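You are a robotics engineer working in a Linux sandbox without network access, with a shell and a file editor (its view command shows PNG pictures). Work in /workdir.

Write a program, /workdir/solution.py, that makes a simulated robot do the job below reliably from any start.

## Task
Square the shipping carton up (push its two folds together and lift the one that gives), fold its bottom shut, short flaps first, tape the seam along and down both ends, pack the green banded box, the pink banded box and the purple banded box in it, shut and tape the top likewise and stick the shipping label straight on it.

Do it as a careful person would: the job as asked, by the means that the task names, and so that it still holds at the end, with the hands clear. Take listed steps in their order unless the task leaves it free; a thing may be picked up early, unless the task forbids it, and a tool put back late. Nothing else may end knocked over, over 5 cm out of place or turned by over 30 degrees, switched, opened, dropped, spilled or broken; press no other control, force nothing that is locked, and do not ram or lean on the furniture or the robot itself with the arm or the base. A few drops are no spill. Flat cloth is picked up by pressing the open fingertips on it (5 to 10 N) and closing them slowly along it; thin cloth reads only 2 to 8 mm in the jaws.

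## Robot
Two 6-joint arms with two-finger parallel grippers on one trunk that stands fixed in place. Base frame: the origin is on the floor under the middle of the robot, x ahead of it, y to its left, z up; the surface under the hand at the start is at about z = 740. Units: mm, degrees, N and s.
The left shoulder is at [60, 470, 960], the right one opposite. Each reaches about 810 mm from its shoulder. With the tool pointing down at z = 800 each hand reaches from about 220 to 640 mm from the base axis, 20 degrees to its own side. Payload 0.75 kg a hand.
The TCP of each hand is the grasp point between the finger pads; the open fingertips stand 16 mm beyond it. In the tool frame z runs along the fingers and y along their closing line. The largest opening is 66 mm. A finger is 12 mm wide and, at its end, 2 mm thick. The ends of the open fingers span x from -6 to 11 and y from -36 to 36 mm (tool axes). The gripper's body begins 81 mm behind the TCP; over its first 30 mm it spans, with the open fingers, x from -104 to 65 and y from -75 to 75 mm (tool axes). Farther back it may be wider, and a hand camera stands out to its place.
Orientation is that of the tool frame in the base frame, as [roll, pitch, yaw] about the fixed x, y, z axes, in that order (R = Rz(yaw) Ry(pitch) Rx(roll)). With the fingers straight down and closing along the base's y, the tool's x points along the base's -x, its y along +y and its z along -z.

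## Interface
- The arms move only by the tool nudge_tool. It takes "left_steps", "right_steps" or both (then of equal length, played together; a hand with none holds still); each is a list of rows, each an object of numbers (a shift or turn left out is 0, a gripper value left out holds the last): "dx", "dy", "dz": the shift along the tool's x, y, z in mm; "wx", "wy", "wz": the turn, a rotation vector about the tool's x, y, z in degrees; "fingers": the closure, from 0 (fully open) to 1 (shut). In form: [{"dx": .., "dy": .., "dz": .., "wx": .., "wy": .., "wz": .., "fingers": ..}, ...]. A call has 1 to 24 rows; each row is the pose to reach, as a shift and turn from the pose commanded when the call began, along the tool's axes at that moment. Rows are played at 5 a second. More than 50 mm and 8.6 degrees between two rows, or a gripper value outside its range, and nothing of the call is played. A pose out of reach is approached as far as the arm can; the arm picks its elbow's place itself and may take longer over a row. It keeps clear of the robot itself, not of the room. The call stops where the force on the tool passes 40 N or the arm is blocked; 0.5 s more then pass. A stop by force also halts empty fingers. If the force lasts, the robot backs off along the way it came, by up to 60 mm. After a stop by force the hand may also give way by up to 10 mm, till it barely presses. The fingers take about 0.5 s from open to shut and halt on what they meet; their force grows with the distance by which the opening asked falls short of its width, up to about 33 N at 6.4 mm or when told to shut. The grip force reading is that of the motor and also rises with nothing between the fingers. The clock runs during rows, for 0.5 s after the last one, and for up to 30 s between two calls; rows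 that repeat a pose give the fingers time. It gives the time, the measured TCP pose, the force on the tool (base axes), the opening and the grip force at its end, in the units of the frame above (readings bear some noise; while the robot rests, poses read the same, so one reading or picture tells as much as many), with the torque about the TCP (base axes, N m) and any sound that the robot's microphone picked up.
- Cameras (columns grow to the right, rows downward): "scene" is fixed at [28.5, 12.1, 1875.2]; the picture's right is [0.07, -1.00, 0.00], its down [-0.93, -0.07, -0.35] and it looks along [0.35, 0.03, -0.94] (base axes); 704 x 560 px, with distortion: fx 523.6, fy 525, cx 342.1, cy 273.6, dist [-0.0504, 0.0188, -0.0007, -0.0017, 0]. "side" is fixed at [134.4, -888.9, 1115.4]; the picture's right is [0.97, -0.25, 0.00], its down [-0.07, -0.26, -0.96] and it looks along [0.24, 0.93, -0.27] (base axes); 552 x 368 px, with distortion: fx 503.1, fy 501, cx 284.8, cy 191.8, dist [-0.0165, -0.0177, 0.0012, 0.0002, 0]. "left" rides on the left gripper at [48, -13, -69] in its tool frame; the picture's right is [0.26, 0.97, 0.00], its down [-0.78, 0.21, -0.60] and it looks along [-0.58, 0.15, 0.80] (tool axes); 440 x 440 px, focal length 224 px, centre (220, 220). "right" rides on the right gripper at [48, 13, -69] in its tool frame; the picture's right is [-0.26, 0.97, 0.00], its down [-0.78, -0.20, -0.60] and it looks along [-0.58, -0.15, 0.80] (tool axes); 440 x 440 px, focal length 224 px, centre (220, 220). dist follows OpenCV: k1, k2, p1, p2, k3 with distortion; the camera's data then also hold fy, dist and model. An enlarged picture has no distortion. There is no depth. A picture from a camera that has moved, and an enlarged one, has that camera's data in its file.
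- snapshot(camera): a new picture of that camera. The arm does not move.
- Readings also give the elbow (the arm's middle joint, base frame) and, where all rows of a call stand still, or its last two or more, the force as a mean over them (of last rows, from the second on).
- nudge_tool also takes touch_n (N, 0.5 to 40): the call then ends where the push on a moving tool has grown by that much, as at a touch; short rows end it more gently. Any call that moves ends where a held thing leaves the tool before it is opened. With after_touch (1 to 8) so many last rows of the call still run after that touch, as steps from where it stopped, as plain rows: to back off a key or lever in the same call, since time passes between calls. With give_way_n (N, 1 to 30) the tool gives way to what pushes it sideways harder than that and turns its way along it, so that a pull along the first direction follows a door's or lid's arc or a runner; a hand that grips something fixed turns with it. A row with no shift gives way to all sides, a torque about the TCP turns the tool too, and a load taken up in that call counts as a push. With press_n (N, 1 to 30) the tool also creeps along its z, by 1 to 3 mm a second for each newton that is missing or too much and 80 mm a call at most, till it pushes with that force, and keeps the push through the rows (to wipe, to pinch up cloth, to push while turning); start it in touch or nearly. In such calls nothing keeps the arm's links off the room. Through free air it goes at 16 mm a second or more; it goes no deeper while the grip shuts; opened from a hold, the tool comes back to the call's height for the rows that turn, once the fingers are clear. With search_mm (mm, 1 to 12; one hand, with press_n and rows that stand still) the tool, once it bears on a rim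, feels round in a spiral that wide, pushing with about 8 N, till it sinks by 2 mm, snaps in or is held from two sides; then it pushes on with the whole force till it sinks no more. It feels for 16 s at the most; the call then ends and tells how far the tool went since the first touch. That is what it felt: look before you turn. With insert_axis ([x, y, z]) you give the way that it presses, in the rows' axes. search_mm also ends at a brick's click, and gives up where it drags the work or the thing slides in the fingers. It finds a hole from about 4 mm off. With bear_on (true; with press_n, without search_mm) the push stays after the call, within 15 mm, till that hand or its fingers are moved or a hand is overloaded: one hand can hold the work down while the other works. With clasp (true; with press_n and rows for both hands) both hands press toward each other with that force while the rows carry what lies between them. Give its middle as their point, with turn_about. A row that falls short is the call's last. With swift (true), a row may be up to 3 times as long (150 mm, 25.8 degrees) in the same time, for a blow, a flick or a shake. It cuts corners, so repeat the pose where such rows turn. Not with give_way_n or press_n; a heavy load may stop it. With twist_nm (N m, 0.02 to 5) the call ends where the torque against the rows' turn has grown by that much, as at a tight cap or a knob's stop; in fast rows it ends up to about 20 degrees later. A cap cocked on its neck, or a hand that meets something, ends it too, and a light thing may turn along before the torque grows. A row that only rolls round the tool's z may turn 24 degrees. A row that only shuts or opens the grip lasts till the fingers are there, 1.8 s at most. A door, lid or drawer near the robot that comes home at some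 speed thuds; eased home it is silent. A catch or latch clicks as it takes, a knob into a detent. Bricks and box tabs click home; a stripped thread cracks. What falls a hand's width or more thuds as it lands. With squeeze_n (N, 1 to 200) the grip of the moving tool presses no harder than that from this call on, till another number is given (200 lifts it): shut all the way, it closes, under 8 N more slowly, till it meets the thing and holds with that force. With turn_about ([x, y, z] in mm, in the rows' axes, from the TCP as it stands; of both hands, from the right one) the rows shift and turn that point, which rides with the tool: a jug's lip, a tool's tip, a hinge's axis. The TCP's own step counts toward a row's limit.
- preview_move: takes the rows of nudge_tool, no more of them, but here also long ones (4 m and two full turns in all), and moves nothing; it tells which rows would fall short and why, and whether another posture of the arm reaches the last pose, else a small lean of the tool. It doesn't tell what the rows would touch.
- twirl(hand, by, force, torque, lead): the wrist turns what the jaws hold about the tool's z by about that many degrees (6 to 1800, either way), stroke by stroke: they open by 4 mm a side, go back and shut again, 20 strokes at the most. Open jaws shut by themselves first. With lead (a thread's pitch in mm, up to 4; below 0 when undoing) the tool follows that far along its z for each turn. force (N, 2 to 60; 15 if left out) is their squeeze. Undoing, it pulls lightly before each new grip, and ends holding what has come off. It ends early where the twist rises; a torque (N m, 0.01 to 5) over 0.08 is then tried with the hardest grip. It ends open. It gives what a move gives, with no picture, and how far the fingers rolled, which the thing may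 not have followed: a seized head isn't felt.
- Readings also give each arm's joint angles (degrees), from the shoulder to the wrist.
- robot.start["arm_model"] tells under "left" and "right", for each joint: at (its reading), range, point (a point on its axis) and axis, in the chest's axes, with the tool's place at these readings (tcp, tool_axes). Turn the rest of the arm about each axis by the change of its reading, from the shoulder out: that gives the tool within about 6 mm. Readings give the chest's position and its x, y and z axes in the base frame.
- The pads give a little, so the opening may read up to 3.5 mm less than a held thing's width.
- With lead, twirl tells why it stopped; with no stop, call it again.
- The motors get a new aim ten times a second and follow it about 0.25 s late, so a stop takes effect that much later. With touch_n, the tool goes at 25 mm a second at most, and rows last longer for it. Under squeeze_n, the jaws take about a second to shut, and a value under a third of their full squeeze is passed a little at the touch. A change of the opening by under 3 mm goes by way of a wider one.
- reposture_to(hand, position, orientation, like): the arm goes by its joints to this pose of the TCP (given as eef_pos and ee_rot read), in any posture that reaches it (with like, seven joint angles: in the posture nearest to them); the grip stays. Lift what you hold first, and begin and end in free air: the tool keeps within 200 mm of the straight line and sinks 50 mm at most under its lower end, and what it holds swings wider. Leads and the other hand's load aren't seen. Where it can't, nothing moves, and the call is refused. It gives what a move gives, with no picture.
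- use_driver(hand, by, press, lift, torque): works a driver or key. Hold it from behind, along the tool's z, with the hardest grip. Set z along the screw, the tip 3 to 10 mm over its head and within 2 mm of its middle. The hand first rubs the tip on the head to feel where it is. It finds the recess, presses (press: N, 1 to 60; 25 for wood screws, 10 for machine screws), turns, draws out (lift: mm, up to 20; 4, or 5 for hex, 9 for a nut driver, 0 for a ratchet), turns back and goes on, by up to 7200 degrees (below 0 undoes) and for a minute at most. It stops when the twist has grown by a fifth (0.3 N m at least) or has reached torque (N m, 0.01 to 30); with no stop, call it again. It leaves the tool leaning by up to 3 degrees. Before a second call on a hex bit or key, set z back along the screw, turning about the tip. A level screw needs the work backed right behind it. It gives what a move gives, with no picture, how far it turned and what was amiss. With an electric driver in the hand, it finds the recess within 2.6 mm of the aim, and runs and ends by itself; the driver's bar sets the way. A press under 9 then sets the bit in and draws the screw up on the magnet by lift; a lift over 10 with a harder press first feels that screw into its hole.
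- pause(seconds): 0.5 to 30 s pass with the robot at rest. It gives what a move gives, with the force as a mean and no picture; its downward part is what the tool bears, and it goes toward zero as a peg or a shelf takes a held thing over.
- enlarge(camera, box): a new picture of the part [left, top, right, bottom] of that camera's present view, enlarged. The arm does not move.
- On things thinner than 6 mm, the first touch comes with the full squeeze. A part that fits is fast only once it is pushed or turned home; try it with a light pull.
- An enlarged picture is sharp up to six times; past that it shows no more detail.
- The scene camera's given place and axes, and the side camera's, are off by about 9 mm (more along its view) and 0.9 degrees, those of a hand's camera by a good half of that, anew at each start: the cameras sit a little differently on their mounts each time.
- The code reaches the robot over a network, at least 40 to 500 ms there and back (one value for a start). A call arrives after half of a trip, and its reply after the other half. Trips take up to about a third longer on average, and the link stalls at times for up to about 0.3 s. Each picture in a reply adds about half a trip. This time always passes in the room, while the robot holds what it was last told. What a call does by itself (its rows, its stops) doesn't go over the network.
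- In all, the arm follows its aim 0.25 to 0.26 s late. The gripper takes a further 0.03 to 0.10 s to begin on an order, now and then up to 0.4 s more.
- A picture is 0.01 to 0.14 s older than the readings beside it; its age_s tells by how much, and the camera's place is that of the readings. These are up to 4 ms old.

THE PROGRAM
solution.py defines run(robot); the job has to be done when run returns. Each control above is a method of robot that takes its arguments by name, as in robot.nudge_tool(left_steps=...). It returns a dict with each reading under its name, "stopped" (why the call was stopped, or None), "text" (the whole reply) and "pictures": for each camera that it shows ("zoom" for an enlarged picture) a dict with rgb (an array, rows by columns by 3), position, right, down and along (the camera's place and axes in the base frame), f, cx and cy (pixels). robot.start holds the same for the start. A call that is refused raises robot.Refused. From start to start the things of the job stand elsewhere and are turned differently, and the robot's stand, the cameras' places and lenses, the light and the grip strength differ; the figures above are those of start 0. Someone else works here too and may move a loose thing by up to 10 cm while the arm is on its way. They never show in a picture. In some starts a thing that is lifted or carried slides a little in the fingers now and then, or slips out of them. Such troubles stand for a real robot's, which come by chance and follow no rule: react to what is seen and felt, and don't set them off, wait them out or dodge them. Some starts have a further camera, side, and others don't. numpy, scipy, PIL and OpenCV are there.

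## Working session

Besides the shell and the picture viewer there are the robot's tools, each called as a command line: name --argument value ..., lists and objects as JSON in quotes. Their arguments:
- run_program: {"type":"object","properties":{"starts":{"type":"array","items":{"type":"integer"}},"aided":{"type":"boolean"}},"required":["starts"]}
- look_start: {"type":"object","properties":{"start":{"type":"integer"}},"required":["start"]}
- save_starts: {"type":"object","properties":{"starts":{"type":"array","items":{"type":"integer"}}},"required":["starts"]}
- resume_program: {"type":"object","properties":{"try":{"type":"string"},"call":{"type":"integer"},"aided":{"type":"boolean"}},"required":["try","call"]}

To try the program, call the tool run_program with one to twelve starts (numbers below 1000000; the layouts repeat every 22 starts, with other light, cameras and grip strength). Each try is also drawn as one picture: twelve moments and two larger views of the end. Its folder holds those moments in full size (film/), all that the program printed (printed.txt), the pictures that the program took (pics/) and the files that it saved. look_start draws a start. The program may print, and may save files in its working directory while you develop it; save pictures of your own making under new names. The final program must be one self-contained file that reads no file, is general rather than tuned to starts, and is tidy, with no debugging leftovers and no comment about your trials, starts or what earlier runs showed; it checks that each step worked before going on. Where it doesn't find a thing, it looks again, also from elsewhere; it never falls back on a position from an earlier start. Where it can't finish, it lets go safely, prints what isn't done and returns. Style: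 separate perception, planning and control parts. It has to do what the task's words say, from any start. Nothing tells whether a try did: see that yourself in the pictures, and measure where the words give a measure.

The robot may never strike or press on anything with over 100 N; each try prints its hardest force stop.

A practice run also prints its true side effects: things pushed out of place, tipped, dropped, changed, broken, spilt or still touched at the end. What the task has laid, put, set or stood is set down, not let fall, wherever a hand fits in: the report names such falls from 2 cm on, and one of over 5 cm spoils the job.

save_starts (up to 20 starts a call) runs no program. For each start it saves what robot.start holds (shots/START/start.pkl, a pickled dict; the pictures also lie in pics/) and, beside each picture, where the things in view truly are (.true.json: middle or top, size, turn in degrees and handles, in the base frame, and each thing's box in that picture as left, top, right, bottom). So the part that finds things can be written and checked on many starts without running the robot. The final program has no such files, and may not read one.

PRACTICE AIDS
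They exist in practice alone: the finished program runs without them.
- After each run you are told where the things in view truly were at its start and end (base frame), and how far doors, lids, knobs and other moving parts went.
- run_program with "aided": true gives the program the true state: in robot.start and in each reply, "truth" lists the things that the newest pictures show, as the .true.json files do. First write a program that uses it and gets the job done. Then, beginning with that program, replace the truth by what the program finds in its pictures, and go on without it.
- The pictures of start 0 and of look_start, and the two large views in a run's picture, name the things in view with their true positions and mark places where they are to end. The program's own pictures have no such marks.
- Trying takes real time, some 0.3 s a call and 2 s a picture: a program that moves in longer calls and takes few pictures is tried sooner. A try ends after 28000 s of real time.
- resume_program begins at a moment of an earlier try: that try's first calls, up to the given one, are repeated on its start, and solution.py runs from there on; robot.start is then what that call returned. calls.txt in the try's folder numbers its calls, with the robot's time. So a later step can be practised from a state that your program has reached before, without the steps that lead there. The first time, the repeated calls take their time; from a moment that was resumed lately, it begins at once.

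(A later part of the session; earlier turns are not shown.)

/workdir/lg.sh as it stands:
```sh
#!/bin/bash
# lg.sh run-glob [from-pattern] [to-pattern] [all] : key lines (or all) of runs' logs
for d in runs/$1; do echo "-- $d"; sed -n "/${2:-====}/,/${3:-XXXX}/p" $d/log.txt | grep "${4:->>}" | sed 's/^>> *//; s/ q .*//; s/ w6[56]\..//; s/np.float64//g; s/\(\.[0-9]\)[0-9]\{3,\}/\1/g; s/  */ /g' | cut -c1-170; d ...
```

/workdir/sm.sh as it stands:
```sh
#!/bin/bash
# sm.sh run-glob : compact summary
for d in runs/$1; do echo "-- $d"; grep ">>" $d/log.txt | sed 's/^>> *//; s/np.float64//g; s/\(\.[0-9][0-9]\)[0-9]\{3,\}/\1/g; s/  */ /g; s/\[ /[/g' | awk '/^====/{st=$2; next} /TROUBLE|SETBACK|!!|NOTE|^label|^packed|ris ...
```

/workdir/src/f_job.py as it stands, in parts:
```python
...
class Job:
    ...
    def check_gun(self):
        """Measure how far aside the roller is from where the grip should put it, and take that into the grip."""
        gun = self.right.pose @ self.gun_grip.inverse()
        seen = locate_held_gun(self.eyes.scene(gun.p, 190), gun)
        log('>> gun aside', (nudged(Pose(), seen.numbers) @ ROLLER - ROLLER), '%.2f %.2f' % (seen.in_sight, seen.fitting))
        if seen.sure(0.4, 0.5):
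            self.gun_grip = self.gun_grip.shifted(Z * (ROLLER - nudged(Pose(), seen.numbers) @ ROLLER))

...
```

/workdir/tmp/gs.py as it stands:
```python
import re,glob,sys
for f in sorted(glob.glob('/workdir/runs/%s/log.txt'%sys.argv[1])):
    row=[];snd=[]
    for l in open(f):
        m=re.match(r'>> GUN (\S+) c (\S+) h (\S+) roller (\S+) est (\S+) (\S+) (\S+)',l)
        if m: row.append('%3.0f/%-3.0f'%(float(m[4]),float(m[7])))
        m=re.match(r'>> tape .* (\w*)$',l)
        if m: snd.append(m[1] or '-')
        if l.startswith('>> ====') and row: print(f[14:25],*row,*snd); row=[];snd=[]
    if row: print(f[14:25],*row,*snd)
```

run_program --starts '[66,59,80,81,82,83,84,85]' --aided true

```text
start 66: the program ran to its end; ended at 1274 s after 597 calls; force stops 1, the hardest at 40 N; side effects: none; picture: runs/073_start66/film.png
truly, at the start (base frame, mm): shipping carton middle [338.0, 125.0, 742.0], turned -53.0 degrees; green banded box middle [474.0, 476.0, 800.0], turned -113.0 degrees; shipping carton inside top [291.0, 90.0, 826.0], turned -53.0 degrees; pink banded box middle [567.0, 440.0, 800.0], turned -111.0 degrees; purple banded box middle [660.0, 404.0, 800.0], turned -109.0 degrees; shipping label middle [406.0, -404.0, 821.0], turned -88.0 degrees; shipping carton front bottom flap middle [253.0, 61.0, 742.0], turned to 0.0 degrees (shut 90.0, open 0.0); shipping carton left bottom flap middle [234.0, 93.0, 749.0], turned to 0.0 degrees (shut 90.0, open 0.0); shipping carton back bottom flap middle [352.0, -71.0, 751.0], turned to 0.0 degrees (shut 90.0, open 0.0); shipping carton left wall middle [316.0, 155.0, 749.0], turned to 2.0 degrees (shut 90.0, open 0.0); shipping carton back wall middle [437.0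, -7.0, 751.0], turned to 178.0 degrees (shut 90.0, open 0.0); shipping carton right bottom flap middle [377.0, -99.0, 745.0], turned to -0.0 degrees (shut 90.0, open 0.0); shipping carton right wall middle [460.0, -38.0, 745.0], turned to 2.0 degrees (shut 90.0, open 0.0); shipping carton front top flap middle [424.0, 189.0, 742.0], turned to 0.0 degrees (shut 90.0, open 0.0); shipping carton left top flap middle [398.0, 216.0, 749.0], turned to 0.0 degrees (shut 90.0, open 0.0); shipping carton back top flap middle [522.0, 57.0, 751.0], turned to 0.0 degrees (shut 90.0, open 0.0)
truly, at the end (base frame, mm): shipping carton middle [397.0, 47.0, 806.0], turned -36.0 degrees; green banded box middle [415.0, -69.0, 801.0], turned -125.0 degrees; shipping carton inside top [347.0, -21.0, 748.0], turned -36.0 degrees; pink banded box middle [281.0, 28.0, 801.0], turned -125.0 degrees; purple banded box middle [349.0, -13.0, 799.0], turned -127.0 degrees; shipping label middle [325.0, -56.0, 873.0], turned 55.0 degrees; label feeder middle [432.0, -403.0, 783.0], turned -88.0 degrees; shipping carton back top flap middle [327.0, -59.0, 871.0], turned to 90.0 degrees (shut 90.0, open 0.0); red tape gun middle [404.0, -256.0, 775.0], turned 8.0 degrees; shipping carton right top flap middle [413.0, -72.0, 867.0], turned to 89.7 degrees (shut 90.0, open 0.0); tape gun board middle [418.0, -334.0, 743.0], turned -88.0 degrees; shipping carton back wall middle [303.0, -93.0, 806.0], turned to 92.3 degrees (shut 90.0, open 0.0); shipping carton left top flap middle [286.0, 25.0, 867.0], turned to 89.7 degrees (shut 90.0, open 0.0); shipping carton front top flap middle [372.0, 13.0, 871.0], turned to 90.0 degrees (shut 90.0, open 0.0); shipping carton right wall middle [448.0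, -95.0, 806.0], turned to 87.7 degrees (shut 90.0, open 0.0); shipping carton left wall middle [251.0, 48.0, 806.0], turned to 87.7 degrees (shut 90.0, open 0.0)
truly, parts that move: shipping carton front bottom flap turns from 90 (shut) to 0 (open) degrees: 0 at the start, 0 to 90.3 on the way, 90 at the end; shipping carton left bottom flap turns from 90 (shut) to 0 (open) degrees: 0 at the start, 0 to 151.5 on the way, 89.7 at the end; shipping carton back bottom flap turns from 90 (shut) to 0 (open) degrees: 0 at the start, 0 to 90.3 on the way, 90 at the end; shipping carton left wall turns from 90 (shut) to 0 (open) degrees: 2 at the start, 2 to 135 on the way, 87.7 at the end; shipping carton back wall turns from 90 (shut) to 0 (open) degrees: 178 at the start, 45 to 178 on the way, 92.3 at the end; shipping carton right bottom flap turns from 90 (shut) to 0 (open) degrees: -0 at the start, -0 to 148.3 on the way, 89.7 at the end; shipping carton right wall turns from 90 (shut) to 0 (open) degrees: 2 at the start, 2 to 135 on the way, 87.7 at the end; shipping carton front top flap turns from 90 (shut) to 0 (open) degrees: 0 at the start, -2.4 to 90.3 on the way, 90 at the end

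start 59: the program ran to its end; ended at 1274 s after 548 calls; force stops 0; side effects: none; picture: runs/073_start59/film.png
truly, at the start (base frame, mm): shipping carton middle [378.0, 113.0, 742.0], turned -90.0 degrees; green banded box middle [487.0, 317.0, 800.0], turned -14.0 degrees; shipping carton inside top [319.0, 113.0, 826.0], turned -90.0 degrees; pink banded box middle [507.0, 415.0, 800.0], turned -12.0 degrees; purple banded box middle [527.0, 513.0, 800.0], turned -10.0 degrees; shipping label middle [413.0, -417.0, 821.0], turned -90.0 degrees; shipping carton back bottom flap middle [271.0, -52.0, 751.0], turned to 0.0 degrees (shut 90.0, open 0.0); shipping carton back wall middle [378.0, -52.0, 751.0], turned to 178.0 degrees (shut 90.0, open 0.0); shipping carton front bottom flap middle [271.0, 113.0, 742.0], turned to 0.0 degrees (shut 90.0, open 0.0); shipping carton right bottom flap middle [275.0, -90.0, 745.0], turned to -0.0 degrees (shut 90.0, open 0.0); shipping carton left bottom flap middle [275.0, 151.0, 749.0], turned to 0.0 degrees (shut 90.0, open 0.0); shipping carton right wall middle [378.0, -90.0, 745.0], turned to 2.0 degrees (shut 90.0, open 0.0); shipping carton left wall middle [378.0, 151.0, 749.0], turned to 2.0 degrees (shut 90.0, open 0.0); shipping carton back top flap middle [485.0, -52.0, 751.0], turned to 0.0 degrees (shut 90.0, open 0.0); shipping carton front top flap middle [485.0, 113.0, 742.0], turned to 0.0 degrees (shut 90.0, open 0.0); shipping carton left top flap middle [481.0, 151.0, 749.0], turned to 0.0 degrees (shut 90.0, open 0.0)
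truly, at the end (base frame, mm): shipping carton middle [399.0, 39.0, 806.0], turned -33.0 degrees; green banded box middle [425.0, -71.0, 801.0], turned 59.0 degrees; shipping carton inside top [354.0, -32.0, 748.0], turned -33.0 degrees; pink banded box middle [285.0, 11.0, 801.0], turned 58.0 degrees; purple banded box middle [353.0, -31.0, 797.0], turned 57.0 degrees; shipping label middle [333.0, -69.0, 873.0], turned 58.0 degrees; shipping carton back top flap middle [331.0, -68.0, 871.0], turned to 89.9 degrees (shut 90.0, open 0.0); label feeder middle [440.0, -417.0, 783.0], turned -90.0 degrees; red tape gun middle [420.0, -269.0, 775.0], turned 4.0 degrees; shipping carton right top flap middle [421.0, -76.0, 867.0], turned to 89.8 degrees (shut 90.0, open 0.0); shipping carton back wall middle [309.0, -104.0, 806.0], turned to 90.2 degrees (shut 90.0, open 0.0); tape gun board middle [429.0, -347.0, 743.0], turned -90.0 degrees; shipping carton left top flap middle [287.0, 10.0, 867.0], turned to 89.8 degrees (shut 90.0, open 0.0); shipping carton front top flap middle [377.0, 3.0, 871.0], turned to 90.1 degrees (shut 90.0, open 0.0); shipping carton right wall middle [457.0, -98.0, 806.0], turned to 89.8 degrees (shut 90.0, open 0.0); goods board middle [507.0, 415.0, 743.0], turned -12.0 degrees
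truly, parts that move: shipping carton back bottom flap turns from 90 (shut) to 0 (open) degrees: 0 at the start, 0 to 90.5 on the way, 90 at the end; shipping carton back wall turns from 90 (shut) to 0 (open) degrees: 178 at the start, 45 to 178 on the way, 90.2 at the end; shipping carton front bottom flap turns from 90 (shut) to 0 (open) degrees: 0 at the start, 0 to 90.4 on the way, 90 at the end; shipping carton right bottom flap turns from 90 (shut) to 0 (open) degrees: -0 at the start, -0 to 151.8 on the way, 89.7 at the end; shipping carton left bottom flap turns from 90 (shut) to 0 (open) degrees: 0 at the start, 0 to 152.2 on the way, 89.7 at the end; shipping carton right wall turns from 90 (shut) to 0 (open) degrees: 2 at the start, 2 to 135 on the way, 89.8 at the end; shipping carton left wall turns from 90 (shut) to 0 (open) degrees: 2 at the start, 2 to 135 on the way, 89.8 at the end; shipping carton back top flap turns from 90 (shut) to 0 (open) degrees: 0 at the start, -1.4 to 90.3 on the way, 89.9 at the end

start 80: the program ran to its end; ended at 1234 s after 601 calls; force stops 2, the hardest at 40 N; side effects: none; picture: runs/073_start80/film.png
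truly, at the start (base frame, mm): shipping carton middle [378.0, 113.0, 742.0], turned -90.0 degrees; green banded box middle [517.0, 448.0, 800.0], turned 81.0 degrees; shipping carton inside top [319.0, 113.0, 826.0], turned -90.0 degrees; pink banded box middle [418.0, 461.0, 800.0], turned 83.0 degrees; purple banded box middle [319.0, 473.0, 800.0], turned 85.0 degrees; shipping label middle [413.0, -417.0, 821.0], turned -90.0 degrees; shipping carton back bottom flap middle [271.0, -52.0, 751.0], turned to 0.0 degrees (shut 90.0, open 0.0); shipping carton back wall middle [378.0, -52.0, 751.0], turned to 178.0 degrees (shut 90.0, open 0.0); shipping carton right bottom flap middle [275.0, -90.0, 745.0], turned to -0.0 degrees (shut 90.0, open 0.0); shipping carton front bottom flap middle [271.0, 113.0, 742.0], turned to 0.0 degrees (shut 90.0, open 0.0); shipping carton right wall middle [378.0, -90.0, 745.0], turned to 2.0 degrees (shut 90.0, open 0.0); shipping carton left bottom flap middle [275.0, 151.0, 749.0], turned to 0.0 degrees (shut 90.0, open 0.0); shipping carton left wall middle [378.0, 150.0, 749.0], turned to 2.0 degrees (shut 90.0, open 0.0); shipping carton back top flap middle [485.0, -52.0, 751.0], turned to 0.0 degrees (shut 90.0, open 0.0); shipping carton front top flap middle [485.0, 113.0, 742.0], turned to 0.0 degrees (shut 90.0, open 0.0); shipping carton left top flap middle [481.0, 150.0, 749.0], turned to 0.0 degrees (shut 90.0, open 0.0)
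truly, at the end (base frame, mm): shipping carton middle [391.0, 36.0, 806.0], turned -30.0 degrees; green banded box middle [419.0, -72.0, 801.0], turned 60.0 degrees; shipping carton inside top [349.0, -37.0, 748.0], turned -30.0 degrees; pink banded box middle [273.0, 9.0, 801.0], turned 59.0 degrees; purple banded box middle [344.0, -30.0, 797.0], turned 61.0 degrees; shipping label middle [324.0, -71.0, 873.0], turned 60.0 degrees; shipping carton back top flap middle [322.0, -70.0, 871.0], turned to 89.8 degrees (shut 90.0, open 0.0); red tape gun middle [398.0, -281.0, 775.0], turned 8.0 degrees; label feeder middle [439.0, -417.0, 783.0], turned -90.0 degrees; shipping carton right top flap middle [416.0, -74.0, 867.0], turned to 89.7 degrees (shut 90.0, open 0.0); shipping carton back wall middle [301.0, -106.0, 806.0], turned to 87.9 degrees (shut 90.0, open 0.0); tape gun board middle [428.0, -347.0, 743.0], turned -90.0 degrees; goods board middle [418.0, 461.0, 743.0], turned 83.0 degrees; shipping carton left top flap middle [276.0, 4.0, 867.0], turned to 89.7 degrees (shut 90.0, open 0.0); shipping carton right wall middle [452.0, -96.0, 806.0], turned to 92.1 degrees (shut 90.0, open 0.0); shipping carton front top flap middle [370.0, 0.0, 871.0], turned to 90.0 degrees (shut 90.0, open 0.0)
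truly, parts that move: shipping carton back bottom flap turns from 90 (shut) to 0 (open) degrees: 0 at the start, 0 to 90.5 on the way, 90 at the end; shipping carton back wall turns from 90 (shut) to 0 (open) degrees: 178 at the start, 45 to 178 on the way, 87.9 at the end; shipping carton right bottom flap turns from 90 (shut) to 0 (open) degrees: -0 at the start, -0 to 154.8 on the way, 89.7 at the end; shipping carton front bottom flap turns from 90 (shut) to 0 (open) degrees: 0 at the start, 0 to 90.4 on the way, 90 at the end; shipping carton right wall turns from 90 (shut) to 0 (open) degrees: 2 at the start, 2 to 135 on the way, 92.1 at the end; shipping carton left bottom flap turns from 90 (shut) to 0 (open) degrees: 0 at the start, 0 to 156.5 on the way, 89.7 at the end; shipping carton left wall turns from 90 (shut) to 0 (open) degrees: 2 at the start, 2 to 135 on the way, 92.1 at the end; shipping carton back top flap turns from 90 (shut) to 0 (open) degrees: 0 at the start, -1 to 90.3 on the way, 89.8 at the end

start 81: the program ran to its end; ended at 1142 s after 547 calls; force stops 1, the hardest at 40 N; side effects: none; picture: runs/073_start81/film.png
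truly, at the start (base frame, mm): shipping carton middle [378.0, 113.0, 742.0], turned -90.0 degrees; green banded box middle [487.0, 317.0, 800.0], turned -14.0 degrees; shipping carton inside top [319.0, 113.0, 826.0], turned -90.0 degrees; pink banded box middle [507.0, 415.0, 800.0], turned -12.0 degrees; purple banded box middle [527.0, 513.0, 800.0], turned -10.0 degrees; shipping label middle [413.0, -417.0, 821.0], turned -90.0 degrees; shipping carton back bottom flap middle [271.0, -52.0, 751.0], turned to 0.0 degrees (shut 90.0, open 0.0); shipping carton back wall middle [378.0, -52.0, 751.0], turned to 178.0 degrees (shut 90.0, open 0.0); shipping carton front bottom flap middle [271.0, 113.0, 742.0], turned to 0.0 degrees (shut 90.0, open 0.0); shipping carton right bottom flap middle [275.0, -90.0, 745.0], turned to -0.0 degrees (shut 90.0, open 0.0); shipping carton left bottom flap middle [275.0, 151.0, 749.0], turned to 0.0 degrees (shut 90.0, open 0.0); shipping carton right wall middle [378.0, -90.0, 745.0], turned to 2.0 degrees (shut 90.0, open 0.0); shipping carton left wall middle [378.0, 151.0, 749.0], turned to 2.0 degrees (shut 90.0, open 0.0); shipping carton back top flap middle [485.0, -52.0, 751.0], turned to 0.0 degrees (shut 90.0, open 0.0); shipping carton front top flap middle [485.0, 113.0, 742.0], turned to 0.0 degrees (shut 90.0, open 0.0); goods board middle [507.0, 415.0, 743.0], turned -12.0 degrees
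truly, at the end (base frame, mm): shipping carton middle [395.0, 38.0, 806.0], turned -32.0 degrees; green banded box middle [419.0, -74.0, 801.0], turned 57.0 degrees; shipping carton inside top [350.0, -33.0, 748.0], turned -32.0 degrees; pink banded box middle [276.0, 12.0, 801.0], turned 57.0 degrees; purple banded box middle [346.0, -34.0, 797.0], turned 58.0 degrees; shipping label middle [326.0, -67.0, 873.0], turned 58.0 degrees; shipping carton back top flap middle [325.0, -68.0, 871.0], turned to 90.0 degrees (shut 90.0, open 0.0); red tape gun middle [412.0, -273.0, 775.0], turned 6.0 degrees; label feeder middle [440.0, -417.0, 783.0], turned -90.0 degrees; shipping carton right top flap middle [417.0, -74.0, 867.0], turned to 89.8 degrees (shut 90.0, open 0.0); shipping carton back wall middle [302.0, -103.0, 806.0], turned to 88.9 degrees (shut 90.0, open 0.0); tape gun board middle [429.0, -347.0, 743.0], turned -90.0 degrees; shipping carton left top flap middle [280.0, 9.0, 867.0], turned to 89.8 degrees (shut 90.0, open 0.0); shipping carton front top flap middle [372.0, 2.0, 871.0], turned to 90.1 degrees (shut 90.0, open 0.0); shipping carton right wall middle [452.0, -97.0, 806.0], turned to 91.1 degrees (shut 90.0, open 0.0); goods board middle [507.0, 415.0, 743.0], turned -12.0 degrees
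truly, parts that move: shipping carton back bottom flap turns from 90 (shut) to 0 (open) degrees: 0 at the start, -0.7 to 90.4 on the way, 90 at the end; shipping carton back wall turns from 90 (shut) to 0 (open) degrees: 178 at the start, 45 to 178 on the way, 88.9 at the end; shipping carton front bottom flap turns from 90 (shut) to 0 (open) degrees: 0 at the start, -0.9 to 90.4 on the way, 90 at the end; shipping carton right bottom flap turns from 90 (shut) to 0 (open) degrees: -0 at the start, -0 to 150.5 on the way, 89.7 at the end; shipping carton left bottom flap turns from 90 (shut) to 0 (open) degrees: 0 at the start, 0 to 152.1 on the way, 89.7 at the end; shipping carton right wall turns from 90 (shut) to 0 (open) degrees: 2 at the start, 2 to 135 on the way, 91.1 at the end; shipping carton left wall turns from 90 (shut) to 0 (open) degrees: 2 at the start, 2 to 135 on the way, 91.1 at the end; shipping carton back top flap turns from 90 (shut) to 0 (open) degrees: 0 at the start, -1.5 to 90.3 on the way, 90 at the end

start 82: the program ran to its end; ended at 1294 s after 669 calls; force stops 4, the hardest at 40 N; side effects: none; picture: runs/073_start82/film.png
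truly, at the start (base frame, mm): shipping carton middle [441.0, 123.0, 742.0], turned -87.0 degrees; green banded box middle [622.0, 494.0, 800.0], turned 109.0 degrees; shipping carton inside top [383.0, 120.0, 826.0], turned -87.0 degrees; pink banded box middle [529.0, 458.0, 800.0], turned 111.0 degrees; purple banded box middle [436.0, 422.0, 800.0], turned 113.0 degrees; shipping label middle [454.0, -413.0, 821.0], turned -92.0 degrees; shipping carton back bottom flap middle [345.0, -48.0, 751.0], turned to 0.0 degrees (shut 90.0, open 0.0); shipping carton right bottom flap middle [351.0, -85.0, 745.0], turned to -0.0 degrees (shut 90.0, open 0.0); shipping carton front bottom flap middle [335.0, 117.0, 742.0], turned to 0.0 degrees (shut 90.0, open 0.0); shipping carton left bottom flap middle [337.0, 155.0, 749.0], turned to 0.0 degrees (shut 90.0, open 0.0); shipping carton back wall middle [451.0, -42.0, 751.0], turned to 178.0 degrees (shut 90.0, open 0.0); shipping carton right wall middle [453.0, -79.0, 745.0], turned to 2.0 degrees (shut 90.0, open 0.0); shipping carton left wall middle [439.0, 160.0, 749.0], turned to 2.0 degrees (shut 90.0, open 0.0); goods board middle [529.0, 458.0, 743.0], turned 111.0 degrees; shipping carton back top flap middle [557.0, -36.0, 751.0], turned to 0.0 degrees (shut 90.0, open 0.0); shipping carton right top flap middle [556.0, -73.0, 745.0], turned to -0.0 degrees (shut 90.0, open 0.0)
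truly, at the end (base frame, mm): shipping carton middle [406.0, 57.0, 806.0], turned -31.0 degrees; green banded box middle [428.0, -51.0, 801.0], turned -120.0 degrees; shipping carton inside top [362.0, -15.0, 748.0], turned -31.0 degrees; pink banded box middle [287.0, 30.0, 801.0], turned -123.0 degrees; purple banded box middle [357.0, -15.0, 797.0], turned -121.0 degrees; shipping label middle [329.0, -42.0, 873.0], turned 59.0 degrees; shipping carton back top flap middle [334.0, -48.0, 871.0], turned to 89.9 degrees (shut 90.0, open 0.0); label feeder middle [480.0, -414.0, 783.0], turned -92.0 degrees; shipping carton right top flap middle [428.0, -54.0, 867.0], turned to 89.8 degrees (shut 90.0, open 0.0); red tape gun middle [462.0, -254.0, 775.0], turned 7.0 degrees; shipping carton left top flap middle [290.0, 27.0, 867.0], turned to 89.8 degrees (shut 90.0, open 0.0); shipping carton back wall middle [312.0, -83.0, 806.0], turned to 87.8 degrees (shut 90.0, open 0.0); shipping carton front top flap middle [384.0, 21.0, 871.0], turned to 90.1 degrees (shut 90.0, open 0.0); tape gun board middle [471.0, -343.0, 743.0], turned -92.0 degrees; shipping carton left wall middle [255.0, 50.0, 806.0], turned to 92.2 degrees (shut 90.0, open 0.0); shipping carton right wall middle [463.0, -77.0, 806.0], turned to 92.2 degrees (shut 90.0, open 0.0)
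truly, parts that move: shipping carton back bottom flap turns from 90 (shut) to 0 (open) degrees: 0 at the start, -1.3 to 90.4 on the way, 90 at the end; shipping carton right bottom flap turns from 90 (shut) to 0 (open) degrees: -0 at the start, -0 to 148.4 on the way, 89.7 at the end; shipping carton front bottom flap turns from 90 (shut) to 0 (open) degrees: 0 at the start, -1.3 to 90.3 on the way, 90 at the end; shipping carton left bottom flap turns from 90 (shut) to 0 (open) degrees: 0 at the start, 0 to 153.9 on the way, 89.7 at the end; shipping carton back wall turns from 90 (shut) to 0 (open) degrees: 178 at the start, 45 to 178 on the way, 87.8 at the end; shipping carton right wall turns from 90 (shut) to 0 (open) degrees: 2 at the start, 2 to 135 on the way, 92.2 at the end; shipping carton left wall turns from 90 (shut) to 0 (open) degrees: 2 at the start, 2 to 135 on the way, 92.2 at the end; shipping carton back top flap turns from 90 (shut) to 0 (open) degrees: 0 at the start, -1.5 to 90.3 on the way, 89.9 at the end

start 83: the program ran to its end; ended at 1122 s after 566 calls; force stops 1, the hardest at 40 N; side effects: none; picture: runs/073_start83/film.png
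truly, at the start (base frame, mm): shipping carton middle [361.0, 95.0, 742.0], turned -85.0 degrees; green banded box middle [473.0, 508.0, 800.0], turned -172.0 degrees; shipping carton inside top [302.0, 90.0, 826.0], turned -85.0 degrees; pink banded box middle [491.0, 410.0, 800.0], turned -170.0 degrees; purple banded box middle [509.0, 312.0, 800.0], turned -168.0 degrees; shipping label middle [413.0, -406.0, 821.0], turned -86.0 degrees; shipping carton back bottom flap middle [269.0, -79.0, 751.0], turned to 0.0 degrees (shut 90.0, open 0.0); shipping carton front bottom flap middle [254.0, 86.0, 742.0], turned to 0.0 degrees (shut 90.0, open 0.0); shipping carton left bottom flap middle [255.0, 123.0, 749.0], turned to 0.0 degrees (shut 90.0, open 0.0); shipping carton back wall middle [375.0, -69.0, 751.0], turned to 178.0 degrees (shut 90.0, open 0.0); shipping carton left wall middle [357.0, 133.0, 749.0], turned to 2.0 degrees (shut 90.0, open 0.0); shipping carton right bottom flap middle [276.0, -116.0, 745.0], turned to -0.0 degrees (shut 90.0, open 0.0); shipping carton right wall middle [378.0, -107.0, 745.0], turned to 2.0 degrees (shut 90.0, open 0.0); shipping carton back top flap middle [481.0, -60.0, 751.0], turned to 0.0 degrees (shut 90.0, open 0.0); shipping carton front top flap middle [467.0, 105.0, 742.0], turned to 0.0 degrees (shut 90.0, open 0.0); shipping carton left top flap middle [460.0, 142.0, 749.0], turned to 0.0 degrees (shut 90.0, open 0.0)
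truly, at the end (base frame, mm): shipping carton middle [400.0, 43.0, 806.0], turned -35.0 degrees; green banded box middle [420.0, -70.0, 801.0], turned -124.0 degrees; shipping carton inside top [351.0, -26.0, 748.0], turned -35.0 degrees; pink banded box middle [281.0, 29.0, 801.0], turned -123.0 degrees; purple banded box middle [352.0, -23.0, 797.0], turned -124.0 degrees; shipping label middle [325.0, -60.0, 873.0], turned 56.0 degrees; label feeder middle [440.0, -404.0, 783.0], turned -86.0 degrees; shipping carton back top flap middle [330.0, -63.0, 871.0], turned to 89.8 degrees (shut 90.0, open 0.0); red tape gun middle [404.0, -254.0, 775.0], turned 11.0 degrees; shipping carton right top flap middle [418.0, -73.0, 867.0], turned to 89.8 degrees (shut 90.0, open 0.0); tape gun board middle [423.0, -335.0, 743.0], turned -86.0 degrees; shipping carton back wall middle [306.0, -97.0, 806.0], turned to 91.4 degrees (shut 90.0, open 0.0); shipping carton left top flap middle [288.0, 19.0, 867.0], turned to 89.8 degrees (shut 90.0, open 0.0); shipping carton front top flap middle [376.0, 9.0, 871.0], turned to 90.1 degrees (shut 90.0, open 0.0); shipping carton right wall middle [453.0, -97.0, 806.0], turned to 88.6 degrees (shut 90.0, open 0.0); goods board middle [491.0, 410.0, 743.0], turned -170.0 degrees
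truly, parts that move: shipping carton back bottom flap turns from 90 (shut) to 0 (open) degrees: 0 at the start, -0.2 to 90.4 on the way, 90 at the end; shipping carton front bottom flap turns from 90 (shut) to 0 (open) degrees: 0 at the start, -0.4 to 90.5 on the way, 90 at the end; shipping carton left bottom flap turns from 90 (shut) to 0 (open) degrees: 0 at the start, 0 to 154.8 on the way, 89.7 at the end; shipping carton back wall turns from 90 (shut) to 0 (open) degrees: 178 at the start, 45 to 178 on the way, 91.4 at the end; shipping carton left wall turns from 90 (shut) to 0 (open) degrees: 2 at the start, 2 to 135 on the way, 88.6 at the end; shipping carton right bottom flap turns from 90 (shut) to 0 (open) degrees: -0 at the start, -0 to 151.8 on the way, 89.7 at the end; shipping carton right wall turns from 90 (shut) to 0 (open) degrees: 2 at the start, 2 to 135 on the way, 88.6 at the end; shipping carton back top flap turns from 90 (shut) to 0 (open) degrees: 0 at the start, -1.5 to 90.3 on the way, 89.8 at the end

start 84: the program ran to its end; ended at 1363 s after 687 calls; force stops 2, the hardest at 40 N; side effects: none; picture: runs/073_start84/film.png
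truly, at the start (base frame, mm): green banded box middle [461.0, 396.0, 800.0], turned -100.0 degrees; shipping carton inside top [314.0, 82.0, 826.0], turned -74.0 degrees; pink banded box middle [560.0, 382.0, 800.0], turned -98.0 degrees; purple banded box middle [659.0, 368.0, 800.0], turned -96.0 degrees; shipping label middle [411.0, -421.0, 821.0], turned -90.0 degrees; shipping carton back bottom flap middle [313.0, -90.0, 751.0], turned to -0.0 degrees (shut 90.0, open 0.0); shipping carton front bottom flap middle [267.0, 69.0, 742.0], turned to 0.0 degrees (shut 90.0, open 0.0); shipping carton right bottom flap middle [327.0, -125.0, 745.0], turned to 0.4 degrees (shut 90.0, open 0.0); shipping carton back wall middle [415.0, -60.0, 751.0], turned to 178.0 degrees (shut 90.0, open 0.0); shipping carton left bottom flap middle [261.0, 106.0, 749.0], turned to 0.0 degrees (shut 90.0, open 0.0); shipping carton left wall middle [360.0, 134.0, 749.0], turned to 2.0 degrees (shut 90.0, open 0.0); shipping carton back top flap middle [518.0, -31.0, 751.0], turned to 0.0 degrees (shut 90.0, open 0.0); shipping carton front top flap middle [472.0, 127.0, 742.0], turned to 0.0 degrees (shut 90.0, open 0.0); shipping carton left top flap middle [458.0, 162.0, 749.0], turned to 0.0 degrees (shut 90.0, open 0.0); red tape gun middle [409.0, -279.0, 775.0], turned 5.0 degrees
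truly, at the end (base frame, mm): shipping carton middle [397.0, 32.0, 806.0], turned -33.0 degrees; green banded box middle [420.0, -77.0, 801.0], turned 60.0 degrees; shipping carton inside top [351.0, -39.0, 748.0], turned -33.0 degrees; pink banded box middle [282.0, 8.0, 801.0], turned 57.0 degrees; purple banded box middle [360.0, -39.0, 797.0], turned 57.0 degrees; shipping label middle [326.0, -72.0, 873.0], turned 58.0 degrees; shipping carton back top flap middle [328.0, -74.0, 871.0], turned to 89.9 degrees (shut 90.0, open 0.0); red tape gun middle [411.0, -271.0, 775.0], turned 7.0 degrees; label feeder middle [438.0, -421.0, 783.0], turned -90.0 degrees; shipping carton right top flap middle [418.0, -82.0, 867.0], turned to 89.8 degrees (shut 90.0, open 0.0); shipping carton back wall middle [305.0, -109.0, 806.0], turned to 89.8 degrees (shut 90.0, open 0.0); tape gun board middle [426.0, -351.0, 743.0], turned -90.0 degrees; shipping carton right wall middle [453.0, -104.0, 806.0], turned to 90.2 degrees (shut 90.0, open 0.0); shipping carton left top flap middle [283.0, 4.0, 867.0], turned to 89.8 degrees (shut 90.0, open 0.0); shipping carton front top flap middle [374.0, -3.0, 871.0], turned to 90.1 degrees (shut 90.0, open 0.0); shipping carton left wall middle [248.0, 27.0, 806.0], turned to 90.2 degrees (shut 90.0, open 0.0)
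truly, parts that move: shipping carton back bottom flap turns from 90 (shut) to 0 (open) degrees: -0 at the start, -0.1 to 90.3 on the way, 90 at the end; shipping carton front bottom flap turns from 90 (shut) to 0 (open) degrees: 0 at the start, 0 to 90.3 on the way, 90 at the end; shipping carton right bottom flap turns from 90 (shut) to 0 (open) degrees: 0.4 at the start, -0.5 to 149.6 on the way, 89.7 at the end; shipping carton back wall turns from 90 (shut) to 0 (open) degrees: 178 at the start, 45 to 178 on the way, 89.8 at the end; shipping carton left bottom flap turns from 90 (shut) to 0 (open) degrees: 0 at the start, 0 to 147.1 on the way, 89.7 at the end; shipping carton left wall turns from 90 (shut) to 0 (open) degrees: 2 at the start, 2 to 135 on the way, 90.2 at the end; shipping carton back top flap turns from 90 (shut) to 0 (open) degrees: 0 at the start, -1.4 to 90.3 on the way, 89.9 at the end; shipping carton front top flap turns from 90 (shut) to 0 (open) degrees: 0 at the start, -1.3 to 90.3 on the way, 90.1 at the end

start 85: the program ran to its end; ended at 1140 s after 546 calls; force stops 1, the hardest at 40 N; side effects: none; picture: runs/073_start85/film.png
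truly, at the start (base frame, mm): shipping carton middle [378.0, 113.0, 742.0], turned -90.0 degrees; green banded box middle [526.0, 365.0, 800.0], turned -25.0 degrees; shipping carton inside top [319.0, 113.0, 826.0], turned -90.0 degrees; pink banded box middle [566.0, 457.0, 800.0], turned -23.0 degrees; purple banded box middle [606.0, 549.0, 800.0], turned -21.0 degrees; shipping label middle [413.0, -417.0, 821.0], turned -90.0 degrees; shipping carton back wall middle [378.0, -52.0, 751.0], turned to 178.0 degrees (shut 90.0, open 0.0); shipping carton back bottom flap middle [271.0, -52.0, 751.0], turned to 0.0 degrees (shut 90.0, open 0.0); shipping carton right wall middle [378.0, -90.0, 745.0], turned to 2.0 degrees (shut 90.0, open 0.0); shipping carton right bottom flap middle [275.0, -90.0, 745.0], turned to -0.0 degrees (shut 90.0, open 0.0); shipping carton back top flap middle [485.0, -52.0, 751.0], turned to 0.0 degrees (shut 90.0, open 0.0); shipping carton front bottom flap middle [271.0, 113.0, 742.0], turned to 0.0 degrees (shut 90.0, open 0.0); shipping carton left wall middle [378.0, 150.0, 749.0], turned to 2.0 degrees (shut 90.0, open 0.0); shipping carton left bottom flap middle [275.0, 151.0, 749.0], turned to 0.0 degrees (shut 90.0, open 0.0); shipping carton front top flap middle [485.0, 113.0, 742.0], turned to 0.0 degrees (shut 90.0, open 0.0); shipping carton left top flap middle [481.0, 150.0, 749.0], turned to 0.0 degrees (shut 90.0, open 0.0)
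truly, at the end (base frame, mm): shipping carton middle [395.0, 39.0, 806.0], turned -36.0 degrees; green banded box middle [415.0, -69.0, 801.0], turned 56.0 degrees; shipping carton inside top [346.0, -29.0, 748.0], turned -36.0 degrees; pink banded box middle [282.0, 20.0, 801.0], turned 54.0 degrees; purple banded box middle [353.0, -35.0, 797.0], turned 54.0 degrees; shipping label middle [321.0, -63.0, 873.0], turned 55.0 degrees; shipping carton back top flap middle [326.0, -67.0, 871.0], turned to 89.8 degrees (shut 90.0, open 0.0); label feeder middle [439.0, -417.0, 783.0], turned -90.0 degrees; red tape gun middle [407.0, -265.0, 775.0], turned 6.0 degrees; shipping carton right top flap middle [413.0, -79.0, 867.0], turned to 89.8 degrees (shut 90.0, open 0.0); shipping carton back wall middle [302.0, -101.0, 806.0], turned to 92.3 degrees (shut 90.0, open 0.0); tape gun board middle [428.0, -347.0, 743.0], turned -90.0 degrees; shipping carton left top flap middle [285.0, 17.0, 867.0], turned to 89.8 degrees (shut 90.0, open 0.0); shipping carton right wall middle [447.0, -102.0, 806.0], turned to 87.7 degrees (shut 90.0, open 0.0); shipping carton front top flap middle [371.0, 5.0, 871.0], turned to 90.1 degrees (shut 90.0, open 0.0); shipping carton left wall middle [250.0, 40.0, 806.0], turned to 87.7 degrees (shut 90.0, open 0.0)
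truly, parts that move: shipping carton back wall turns from 90 (shut) to 0 (open) degrees: 178 at the start, 45 to 178 on the way, 92.3 at the end; shipping carton back bottom flap turns from 90 (shut) to 0 (open) degrees: 0 at the start, 0 to 90.4 on the way, 90 at the end; shipping carton right wall turns from 90 (shut) to 0 (open) degrees: 2 at the start, 2 to 135 on the way, 87.7 at the end; shipping carton right bottom flap turns from 90 (shut) to 0 (open) degrees: -0 at the start, -0 to 151.4 on the way, 89.7 at the end; shipping carton back top flap turns from 90 (shut) to 0 (open) degrees: 0 at the start, -1.5 to 90.3 on the way, 89.8 at the end; shipping carton front bottom flap turns from 90 (shut) to 0 (open) degrees: 0 at the start, 0 to 90.5 on the way, 90 at the end; shipping carton left wall turns from 90 (shut) to 0 (open) degrees: 2 at the start, 2 to 135 on the way, 87.7 at the end; shipping carton left bottom flap turns from 90 (shut) to 0 (open) degrees: 0 at the start, 0 to 154.5 on the way, 89.7 at the end
```

```bash
cd /workdir; ./sm.sh '073*' 'rise\|packed\|label held'; python3 tmp/gs.py '073*'; grep -h "gun aside\|>> met" runs/073*/log.txt | tr '\n' ';' | sed 's/>> //g; s/gun aside//g; s/  */ /g; s/\(\.[0-9]\)[0-9]\{3,\}/\1/g' | cut -c1-3000
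```

```text
-- runs/073_start59
top: !! #368 ['stopped in row 2 (left hand): the held thing left the tool; the commanded pose is now the measured o
label: label [-0.4 -0. 0. ] 1.18 1.00 1.00
-- runs/073_start66
seal2: !! #523 ['stopped in row 7 (right hand): the force on the tool passed its limit at 40 N (the readings are from
label: label [2.1 -0.6 0. ] 0.73 1.00 1.00
-- runs/073_start80
seal: !! #209 ['heard: rip', 'stopped in row 3 (right hand): the force on the tool passed its limit at 40 N (the rea
seal: !! #215 ['stopped in row 6 (right hand): the force on the tool passed its limit at 40 N (the readings are from
label: label [3.5 0.3 0. ] 0.28 1.00 1.00
-- runs/073_start81
seal: !! #207 ['stopped in row 7 (right hand): the force on the tool passed its limit at 40 N (the readings are from
top: !! #367 ['stopped in row 3 (left hand): the held thing left the tool; the commanded pose is now the measured o
label: label [1.8 -0.8 0. ] -0.09 1.00 1.00
-- runs/073_start82
seal: !! #205 ['stopped in row 7 (right hand): the force on the tool passed its limit at 40 N (the readings are from
seal2: !! #417 ['heard: rip', 'stopped in row 3 (right hand): the force on the tool passed its limit at 40 N (the rea
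seal2: SETBACK the tape does not take
seal2: !! #540 ['heard: rip, snap, rip', 'stopped in row 3 (right hand): the force on the tool passed its limit at 40
seal2: !! #590 ['stopped in row 7 (right hand): the force on the tool passed its limit at 40 N (the readings are from
label: label [11.2 -1.2 0. ] 0.16 1.00 1.00
-- runs/073_start83
pink: SETBACK it slipped out of the fingers
seal2: !! #487 ['stopped in row 7 (right hand): the force on the tool passed its limit at 40 N (the readings are from
label: label [4. 1.5 0. ] 0.94 1.00 1.00
-- runs/073_start84
seal: !! #233 ['stopped in row 7 (right hand): the force on the tool passed its limit at 40 N (the readings are from
seal2: !! #458 ['heard: rip', 'stopped in row 3 (right hand): the force on the tool passed its limit at 40 N (the rea
seal2: SETBACK the tape does not take
label: label [3. -0.1 0. ] 0.58 1.00 1.00
-- runs/073_start85
seal2: !! #469 ['stopped in row 7 (right hand): the force on the tool passed its limit at 40 N (the readings are from
label: label [3. 0.6 0. ] 0.89 1.00 1.00
073_start59   7/2    -2/-0   -2/0     1/1    -1/-1   -1/-1   -0/-1   -2/-0  rrr rrr rrr rrr rrr rrr
073_start59  -0/-2   -2/0    -3/0    -1/0    -3/-2   -1/0    -1/-1   -4/-0  rr rr rrr rrr rrr rr
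073_start66   7/-1   -3/-1   -5/-0   -5/0    -6/-1   -4/0    -7/-0   -4/-1  rr rr rrr rrr rrr rrr
073_start66  -6/-2   -4/0    -4/-0   -3/-0   -4/-2   -3/1    -6/-1   -4/0   rr rr rrr rrr rrr rr
073_start80  -8/-1   -1/-1    6/-0   11/0    10/-0   13/-2   15/-1    7/1   rr rrr rr rr rrr rr
073_start80 -11/3     1/-2    4/-0    5/2     9/-5    8/-2   11/-1   13/-5  rr rrr rrr rr rr r rrsr
073_start81   0/-0   -3/-1   -1/-0   -1/-1   -0/1     0/0     2/-1   -0/-1  rrr rr rr rrr rrr rr
073_start81  -2/-2   -5/-1   -4/0    -1/0     4/3     2/-0    4/-0    0/1   rr rrr rrr rr rrr rr
073_start82   1/-1   -8/0    -7/-1   -9/-1   -5/-0   -8/-2   -6/-3   -3/-0  rr rrr rrr rr rrr rr
073_start82 -15/-2  -10/1     5/20    2/1    -6/1    -8/1    -8/-0   -6/-1   -3/0    -2/0     1/-1  rsrr srr s s s rsrsrrr rrr rrr rr rrr rr
073_start83   7/-1   -1/0     0/-0   -3/-1   -0/0    -1/0    -2/-1   -1/0   rrr rr rrr rrr rrr rr
073_start83   1/-1   -3/1    -4/-1   -1/1     1/-4    5/-0    6/1    -1/0   rr rr rrr rr rrr rr
073_start84  11/1     0/-1    2/0     1/1     0/-1   -2/-1   -3/-0   -2/-1  rrr rr rrr rrr rrr rrr
073_start84   8/-0   -5/0     0/-5    5/-5   61/-11  -1/-1   -2/1     1/0    -1/-2    6/4     8/0     5/-2   -7/-0  rr r rrrrr rrr r r s s s rr rrr rr rrr rrr rr
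073_start85   6/1     2/0     2/0     2/-1    1/-1    1/-0   -1/-0    1/1   rr rr rrr rrr rrr rr
073_start85  -0/-2    0/0    -1/-0    3/1     2/0     1/-1    1/-1   -3/1   rrr rr rrr rrr rrr rr
met left 1.4;met right 1.4; [-1.7 0.2 1.8] 0.83 0.88; [-1.8 0.3 0. ] 0.83 0.84; [-1.5 -0.2 0.6] 0.83 0.88; [-1.3 0.5 1.8] 0.83 0.84;met left 0.7;met right -2.6;met left 0.2;met right -0.1;met left 0.4;met right -0.0; [-3.1 -0.1 7.8] 0.76 0.95; [-2. 0.3 -4. ] 0.82 0.83; [ 5.5 0.1 -2.9] 0.84 0.86; [ 6. 0.5 -1.1] 0.85 0.87;met left -1.2;met right -1.1; [ 0.5 0.1 -9.7] 0.81 0.72; [-0.5 -0.1 15.5] 0.83 0.85; [ 0.2 0.2 -16.3] 0.86 0.92; [-0.7 -0. -8.4] 0.93 0.15; [ 0.2 0. -6.3] 0.94 0.18;met left 0.3;met right -0.5; [-2.6 -0.3 1.1] 0.81 0.79; [-2.7 -0.5 2.5] 0.81 0.88; [-2.1 -0.6 1.2] 0.83 0.87; [-3.4 -0.7 4.5] 0.81 0.90;met left 0.9;met right -0.4; [-1.3 -0.3 8.9] 0.77 0.61; [-1.5 -0.3 -3.6] 0.74 0.74; [ 5.9 -0.1 -0. ] 0.70 0.41; [-1.7 -0.3 5.6] 0.76 0.66; [-0.8 -0.1 0.5] 0.75 0.89;met left -0.5;met right -0.6; [-0.9 0.3 7. ] 0.83 0.86; [-0.3 -0.2 -1. ] 0.81 0.89; [-2. 0.2 3.6] 0.83 0.95; [-1.8 0.1 6.4] 0.82 0.87;met left -0.3;met right -0.2; [-1.8 0.3 4.8] 0.85 0.68; [-0.9 -0.4 -2.6] 0.82 0.88; [-0.5 0.3 7. ] 0.87 0.71; [0.4 0.4 0. ] 0.87 0.71; [-2.5 -0.5 8.9] 0.83 0.84;met left -0.9;met right 0.0; [-0.4 -0.1 0.1] 0.82 0.59; [4.6 0.7 0.5] 0.80 0.50; [-2.4 0.2 1. ] 0.83 0.70; [-2.5 -0.4 5.2] 0.77 0.86;
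```

```bash
cd /workdir && ./lg.sh '073_start82' '==== seal2' 'SETBACK' '.' | tail -75 | cut -c1-150
```

```text
seen [353. -30.4 149.5 92.2] 1.00 0.89
 #402 t807 r tip 557 -195 1057 err 2.2 -2.2 -8.5 r2.2 F 17 4 -4 w21.9
 #403 t810 l tip 327 -15 970 err 0.5 -0.6 -4.9 r0.8 F -4 9 -1
#404 true [348.9 -28.5 806.2] az 149.7 up [ 0 0 100] th 92 baB=90 leB=90 baT=53 frT=53 leT=89 riT=89
check [353.3 -30.5 149.7 92.2] 0.81 0.93
 #405 t811 l tip 327 -15 970 err 2.1 -0.9 -5.9 r0.5 F 5 -14 -1
 #406 t812 l tip 327 -15 970 err 0.6 1.3 -3.1 r1.0 F 3 -7 -3
 #407 t813 l tip 327 -15 970 err -0.8 -0.9 -0.4 r0.3 F 1 -4 -5
 #408 t816 l tip 327 -15 878 err -0.1 0.1 4.3 r0.5 F 0 -3 11
 #409 t818 l tip 327 -15 874 err 0.1 0.6 4.5 r0.8 F 0 -2 24
 #410 t819 l tip 327 -15 879 err -0.6 1.6 -0.1 r0.9 F 3 -5 9
top 4.4
 #411 t822 r tip 645 -177 874 err -1.3 3.5 -4.5 r0.5 F -22 -3 1 w21.9
 #412 t823 r tip 645 -177 874 err 0.0 2.0 -2.5 r0.6 F -22 -3 1 w21.9
#413 true [348.9 -28.7 806.2] az 149.6 up [ 0 0 100] th 92 baB=90 frB=90 leB=90 baT=90 frT=90 leT=90 riT=90
GUN air-1 c -4.2 h 3.4 roller -15.3 est -3.2 -3.2 -1.6 yaw -5 tilt 92
 #414 t824 r tip 645 -177 874 err 0.1 1.9 -2.4 r0.6 F -21 -2 1 w21.9
#415 true [349. -28.5 806.2] az 149.6 up [ 0 0 100] th 92 baB=90 frB=90 leB=90 baT=90 frT=90 leT=90 riT=90
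gun aside [ 5.9 -0.1 -0. ] 0.70 0.41
 #416 t825 r tip 645 -177 874 err 0.2 1.9 -2.4 r0.6 F -20 -2 0 w21.9
 #417 t826 r tip 632 -169 874 err 6.3 -6.0 -19.2 r2.0 F -21 -3 2 w21.9
!! #417 ['heard: rip', 'stopped in row 3 (right hand): the force on the tool passed its limit at 40 N (the readings are from after the stop); the comm
 #418 t829 r tip 632 -169 874 err 2.4 -10.3 -14.2 r1.5 F 10 -2 -10 w21.9
 #418 t829 l tip 327 -15 879 err -0.5 0.7 -0.3 r1.0 F 0 -1 18
 #419 t830 r tip 638 -172 874 err -3.5 -4.5 -12.9 r0.8 F -16 -5 0 w21.9
 #420 t832 r tip 641 -166 889 err -3.5 -4.3 -14.9 r1.2 F 8 -2 -11 w21.9
 !! ['heard: snap, rip']
 #421 t834 r tip 642 -165 904 err -2.6 -3.9 -18.6 r1.1 F 13 -2 -14 w21.9
 #422 t835 r tip 641 -165 919 err -3.6 -4.3 -21.2 r1.2 F 21 1 -13 w22.0
 !! ['heard: rip']
tape -1 58 out 6 [ 0.2 9.2 -22.3] 22.0 rsrr
#423 true [348.8 -28.2 806.3] az 149.6 up [ 0 0 100] th 92 baB=90 frB=90 leB=90 baT=90 frT=90 leT=90 riT=90
GUN on-1_58 c -4.0 h 0.5 roller -10.5 est -3.0 -4.9 1.3 yaw -3 tilt 92
 #424 t841 r tip 608 -155 994 err 3.1 -9.6 -19.2 r1.5 F 23 4 -8 w22.0
 #425 t847 r tip 539 -115 1040 err 9.2 -20.4 -15.1 r2.8 F 18 4 -6 w22.0
 #426 t851 r tip 491 -86 1073 err 9.2 -17.9 -9.9 r2.9 F 15 5 -4 w22.0
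 #427 t852 r tip 491 -86 1065 err 7.2 -19.7 -32.6 r5.1 F 2 -2 0 w22.0
 #428 t854 r tip 491 -86 1031 err 5.3 -20.1 -31.4 r5.5 F 2 -1 2 w22.0
 #429 t856 r tip 483 -68 999 err 12.1 -28.8 -29.0 r6.4 F 4 -3 2 w21.9
 !! ['heard: snap, rip']
 #430 t858 r tip 469 -60 999 err 14.2 -30.5 -29.2 r6.8 F 16 5 -6 w23.1
 !! ['heard: rip']
 #431 t859 r tip 455 -51 999 err 19.9 -36.2 -29.3 r7.6 F 18 3 -8 w23.7
tape 0 -55 out -64 [-56.3 32.5 -31.4] 23.7 srr
#432 true [348.8 -28.2 806.3] az 149.7 up [ 0 0 100] th 92 baB=90 frB=90 leB=90 baT=90 frT=90 leT=90 riT=90
GUN on0_-55 c 8.0 h 9.9 roller 5.3 est 10.3 4.5 20.5 yaw -175 tilt 91
 #433 t864 l tip 357 35 906 err -11.2 -8.9 5.5 r1.4 F -10 6 3 w0.2
 #434 t867 l tip 357 35 880 err -10.3 -0.0 -8.1 r1.9 F -2 1 19 w0.2
 #435 t868 l tip 357 35 872 err -10.2 -0.4 0.3 r1.6 F -4 8 30 w0.2
 #436 t868 r tip 455 -51 999 err 1.9 -20.5 -29.4 r6.5 F 4 3 -8 w21.8
 #437 t871 r tip 433 -38 970 err 13.9 -28.1 -25.8 r5.9 F 4 -4 5 w22.0
 #438 t872 r tip 410 -26 971 err 29.7 -41.8 -26.7 r6.2 F 16 2 -8 w22.0
 #439 t874 r tip 388 -13 972 err 43.3 -51.2 -26.8 r8.3 F 20 1 -7 w22.4
 !! ['heard: snap']
tape 0 0 out -95 [-81.5 33.4 -26.3] 22.4 s
 #440 t880 r tip 382 -23 1082 err 21.1 -25.9 -14.7 r6.1 F 6 -2 -12 w23.3
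 #441 t883 r tip 451 -57 1078 err 1.5 -9.3 -11.6 r1.1 F -9 -6 -5 w21.9
 #442 t884 r tip 451 -57 1078 err 2.5 -10.0 -12.7 r1.7 F -9 -6 -7 w21.9
 #443 t885 r tip 451 -57 1078 err 2.8 -6.2 -7.2 r1.0 F -10 -7 -6 w21.9
 #444 t886 r tip 451 -57 1078 err 2.9 -4.6 -4.9 r1.4 F -8 -8 -7 w21.9
 #445 t888 r tip 457 -47 1063 err 5.5 -5.5 -8.8 r3.4 F -1 -5 4 w21.9
 #446 t890 r tip 432 -40 1054 err 5.8 -10.9 -22.8 r6.0 F 16 6 -5 w21.9
 #447 t892 r tip 413 -21 1055 err 11.7 -18.5 -23.4 r6.3 F 12 2 -5 w22.2
 #448 t894 r tip 391 -8 1056 err 8.3 -14.3 -24.0 r5.9 F 14 6 -3 w23.8
tape 0 0 out -11 [-29.6 19.3 -23.5] 23.8 s
 #449 t895 r tip 385 -19 1082 err -2.3 0.4 2.0 r0.6 F 3 3 -11 w21.4
 #450 t899 r tip 446 -66 1078 err -2.2 1.0 0.7 r1.1 F -10 -6 -7 w21.4
 #451 t900 r tip 446 -66 1078 err -1.0 -0.1 0.3 r0.4 F -10 -7 -7 w21.4
 #452 t902 r tip 452 -56 1063 err -2.0 1.2 -22.3 r4.1 F -3 -2 -3 w21.4
 #453 t904 r tip 428 -46 1042 err 0.8 -8.0 -24.8 r5.2 F 14 6 -6 w21.4
 #454 t906 r tip 408 -30 1043 err 7.1 -14.4 -26.4 r7.1 F 14 5 -4 w22.0
 #455 t908 r tip 386 -17 1044 err 11.0 -16.8 -27.3 r7.2 F 16 5 -4 w22.9
tape 0 0 out -23 [-37.2 21.4 -26.6] 22.9 s
 #456 t910 r tip 380 -27 1082 err -1.5 -0.2 3.1 r0.6 F 2 4 -10 w21.7
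SETBACK the tape does not take
```

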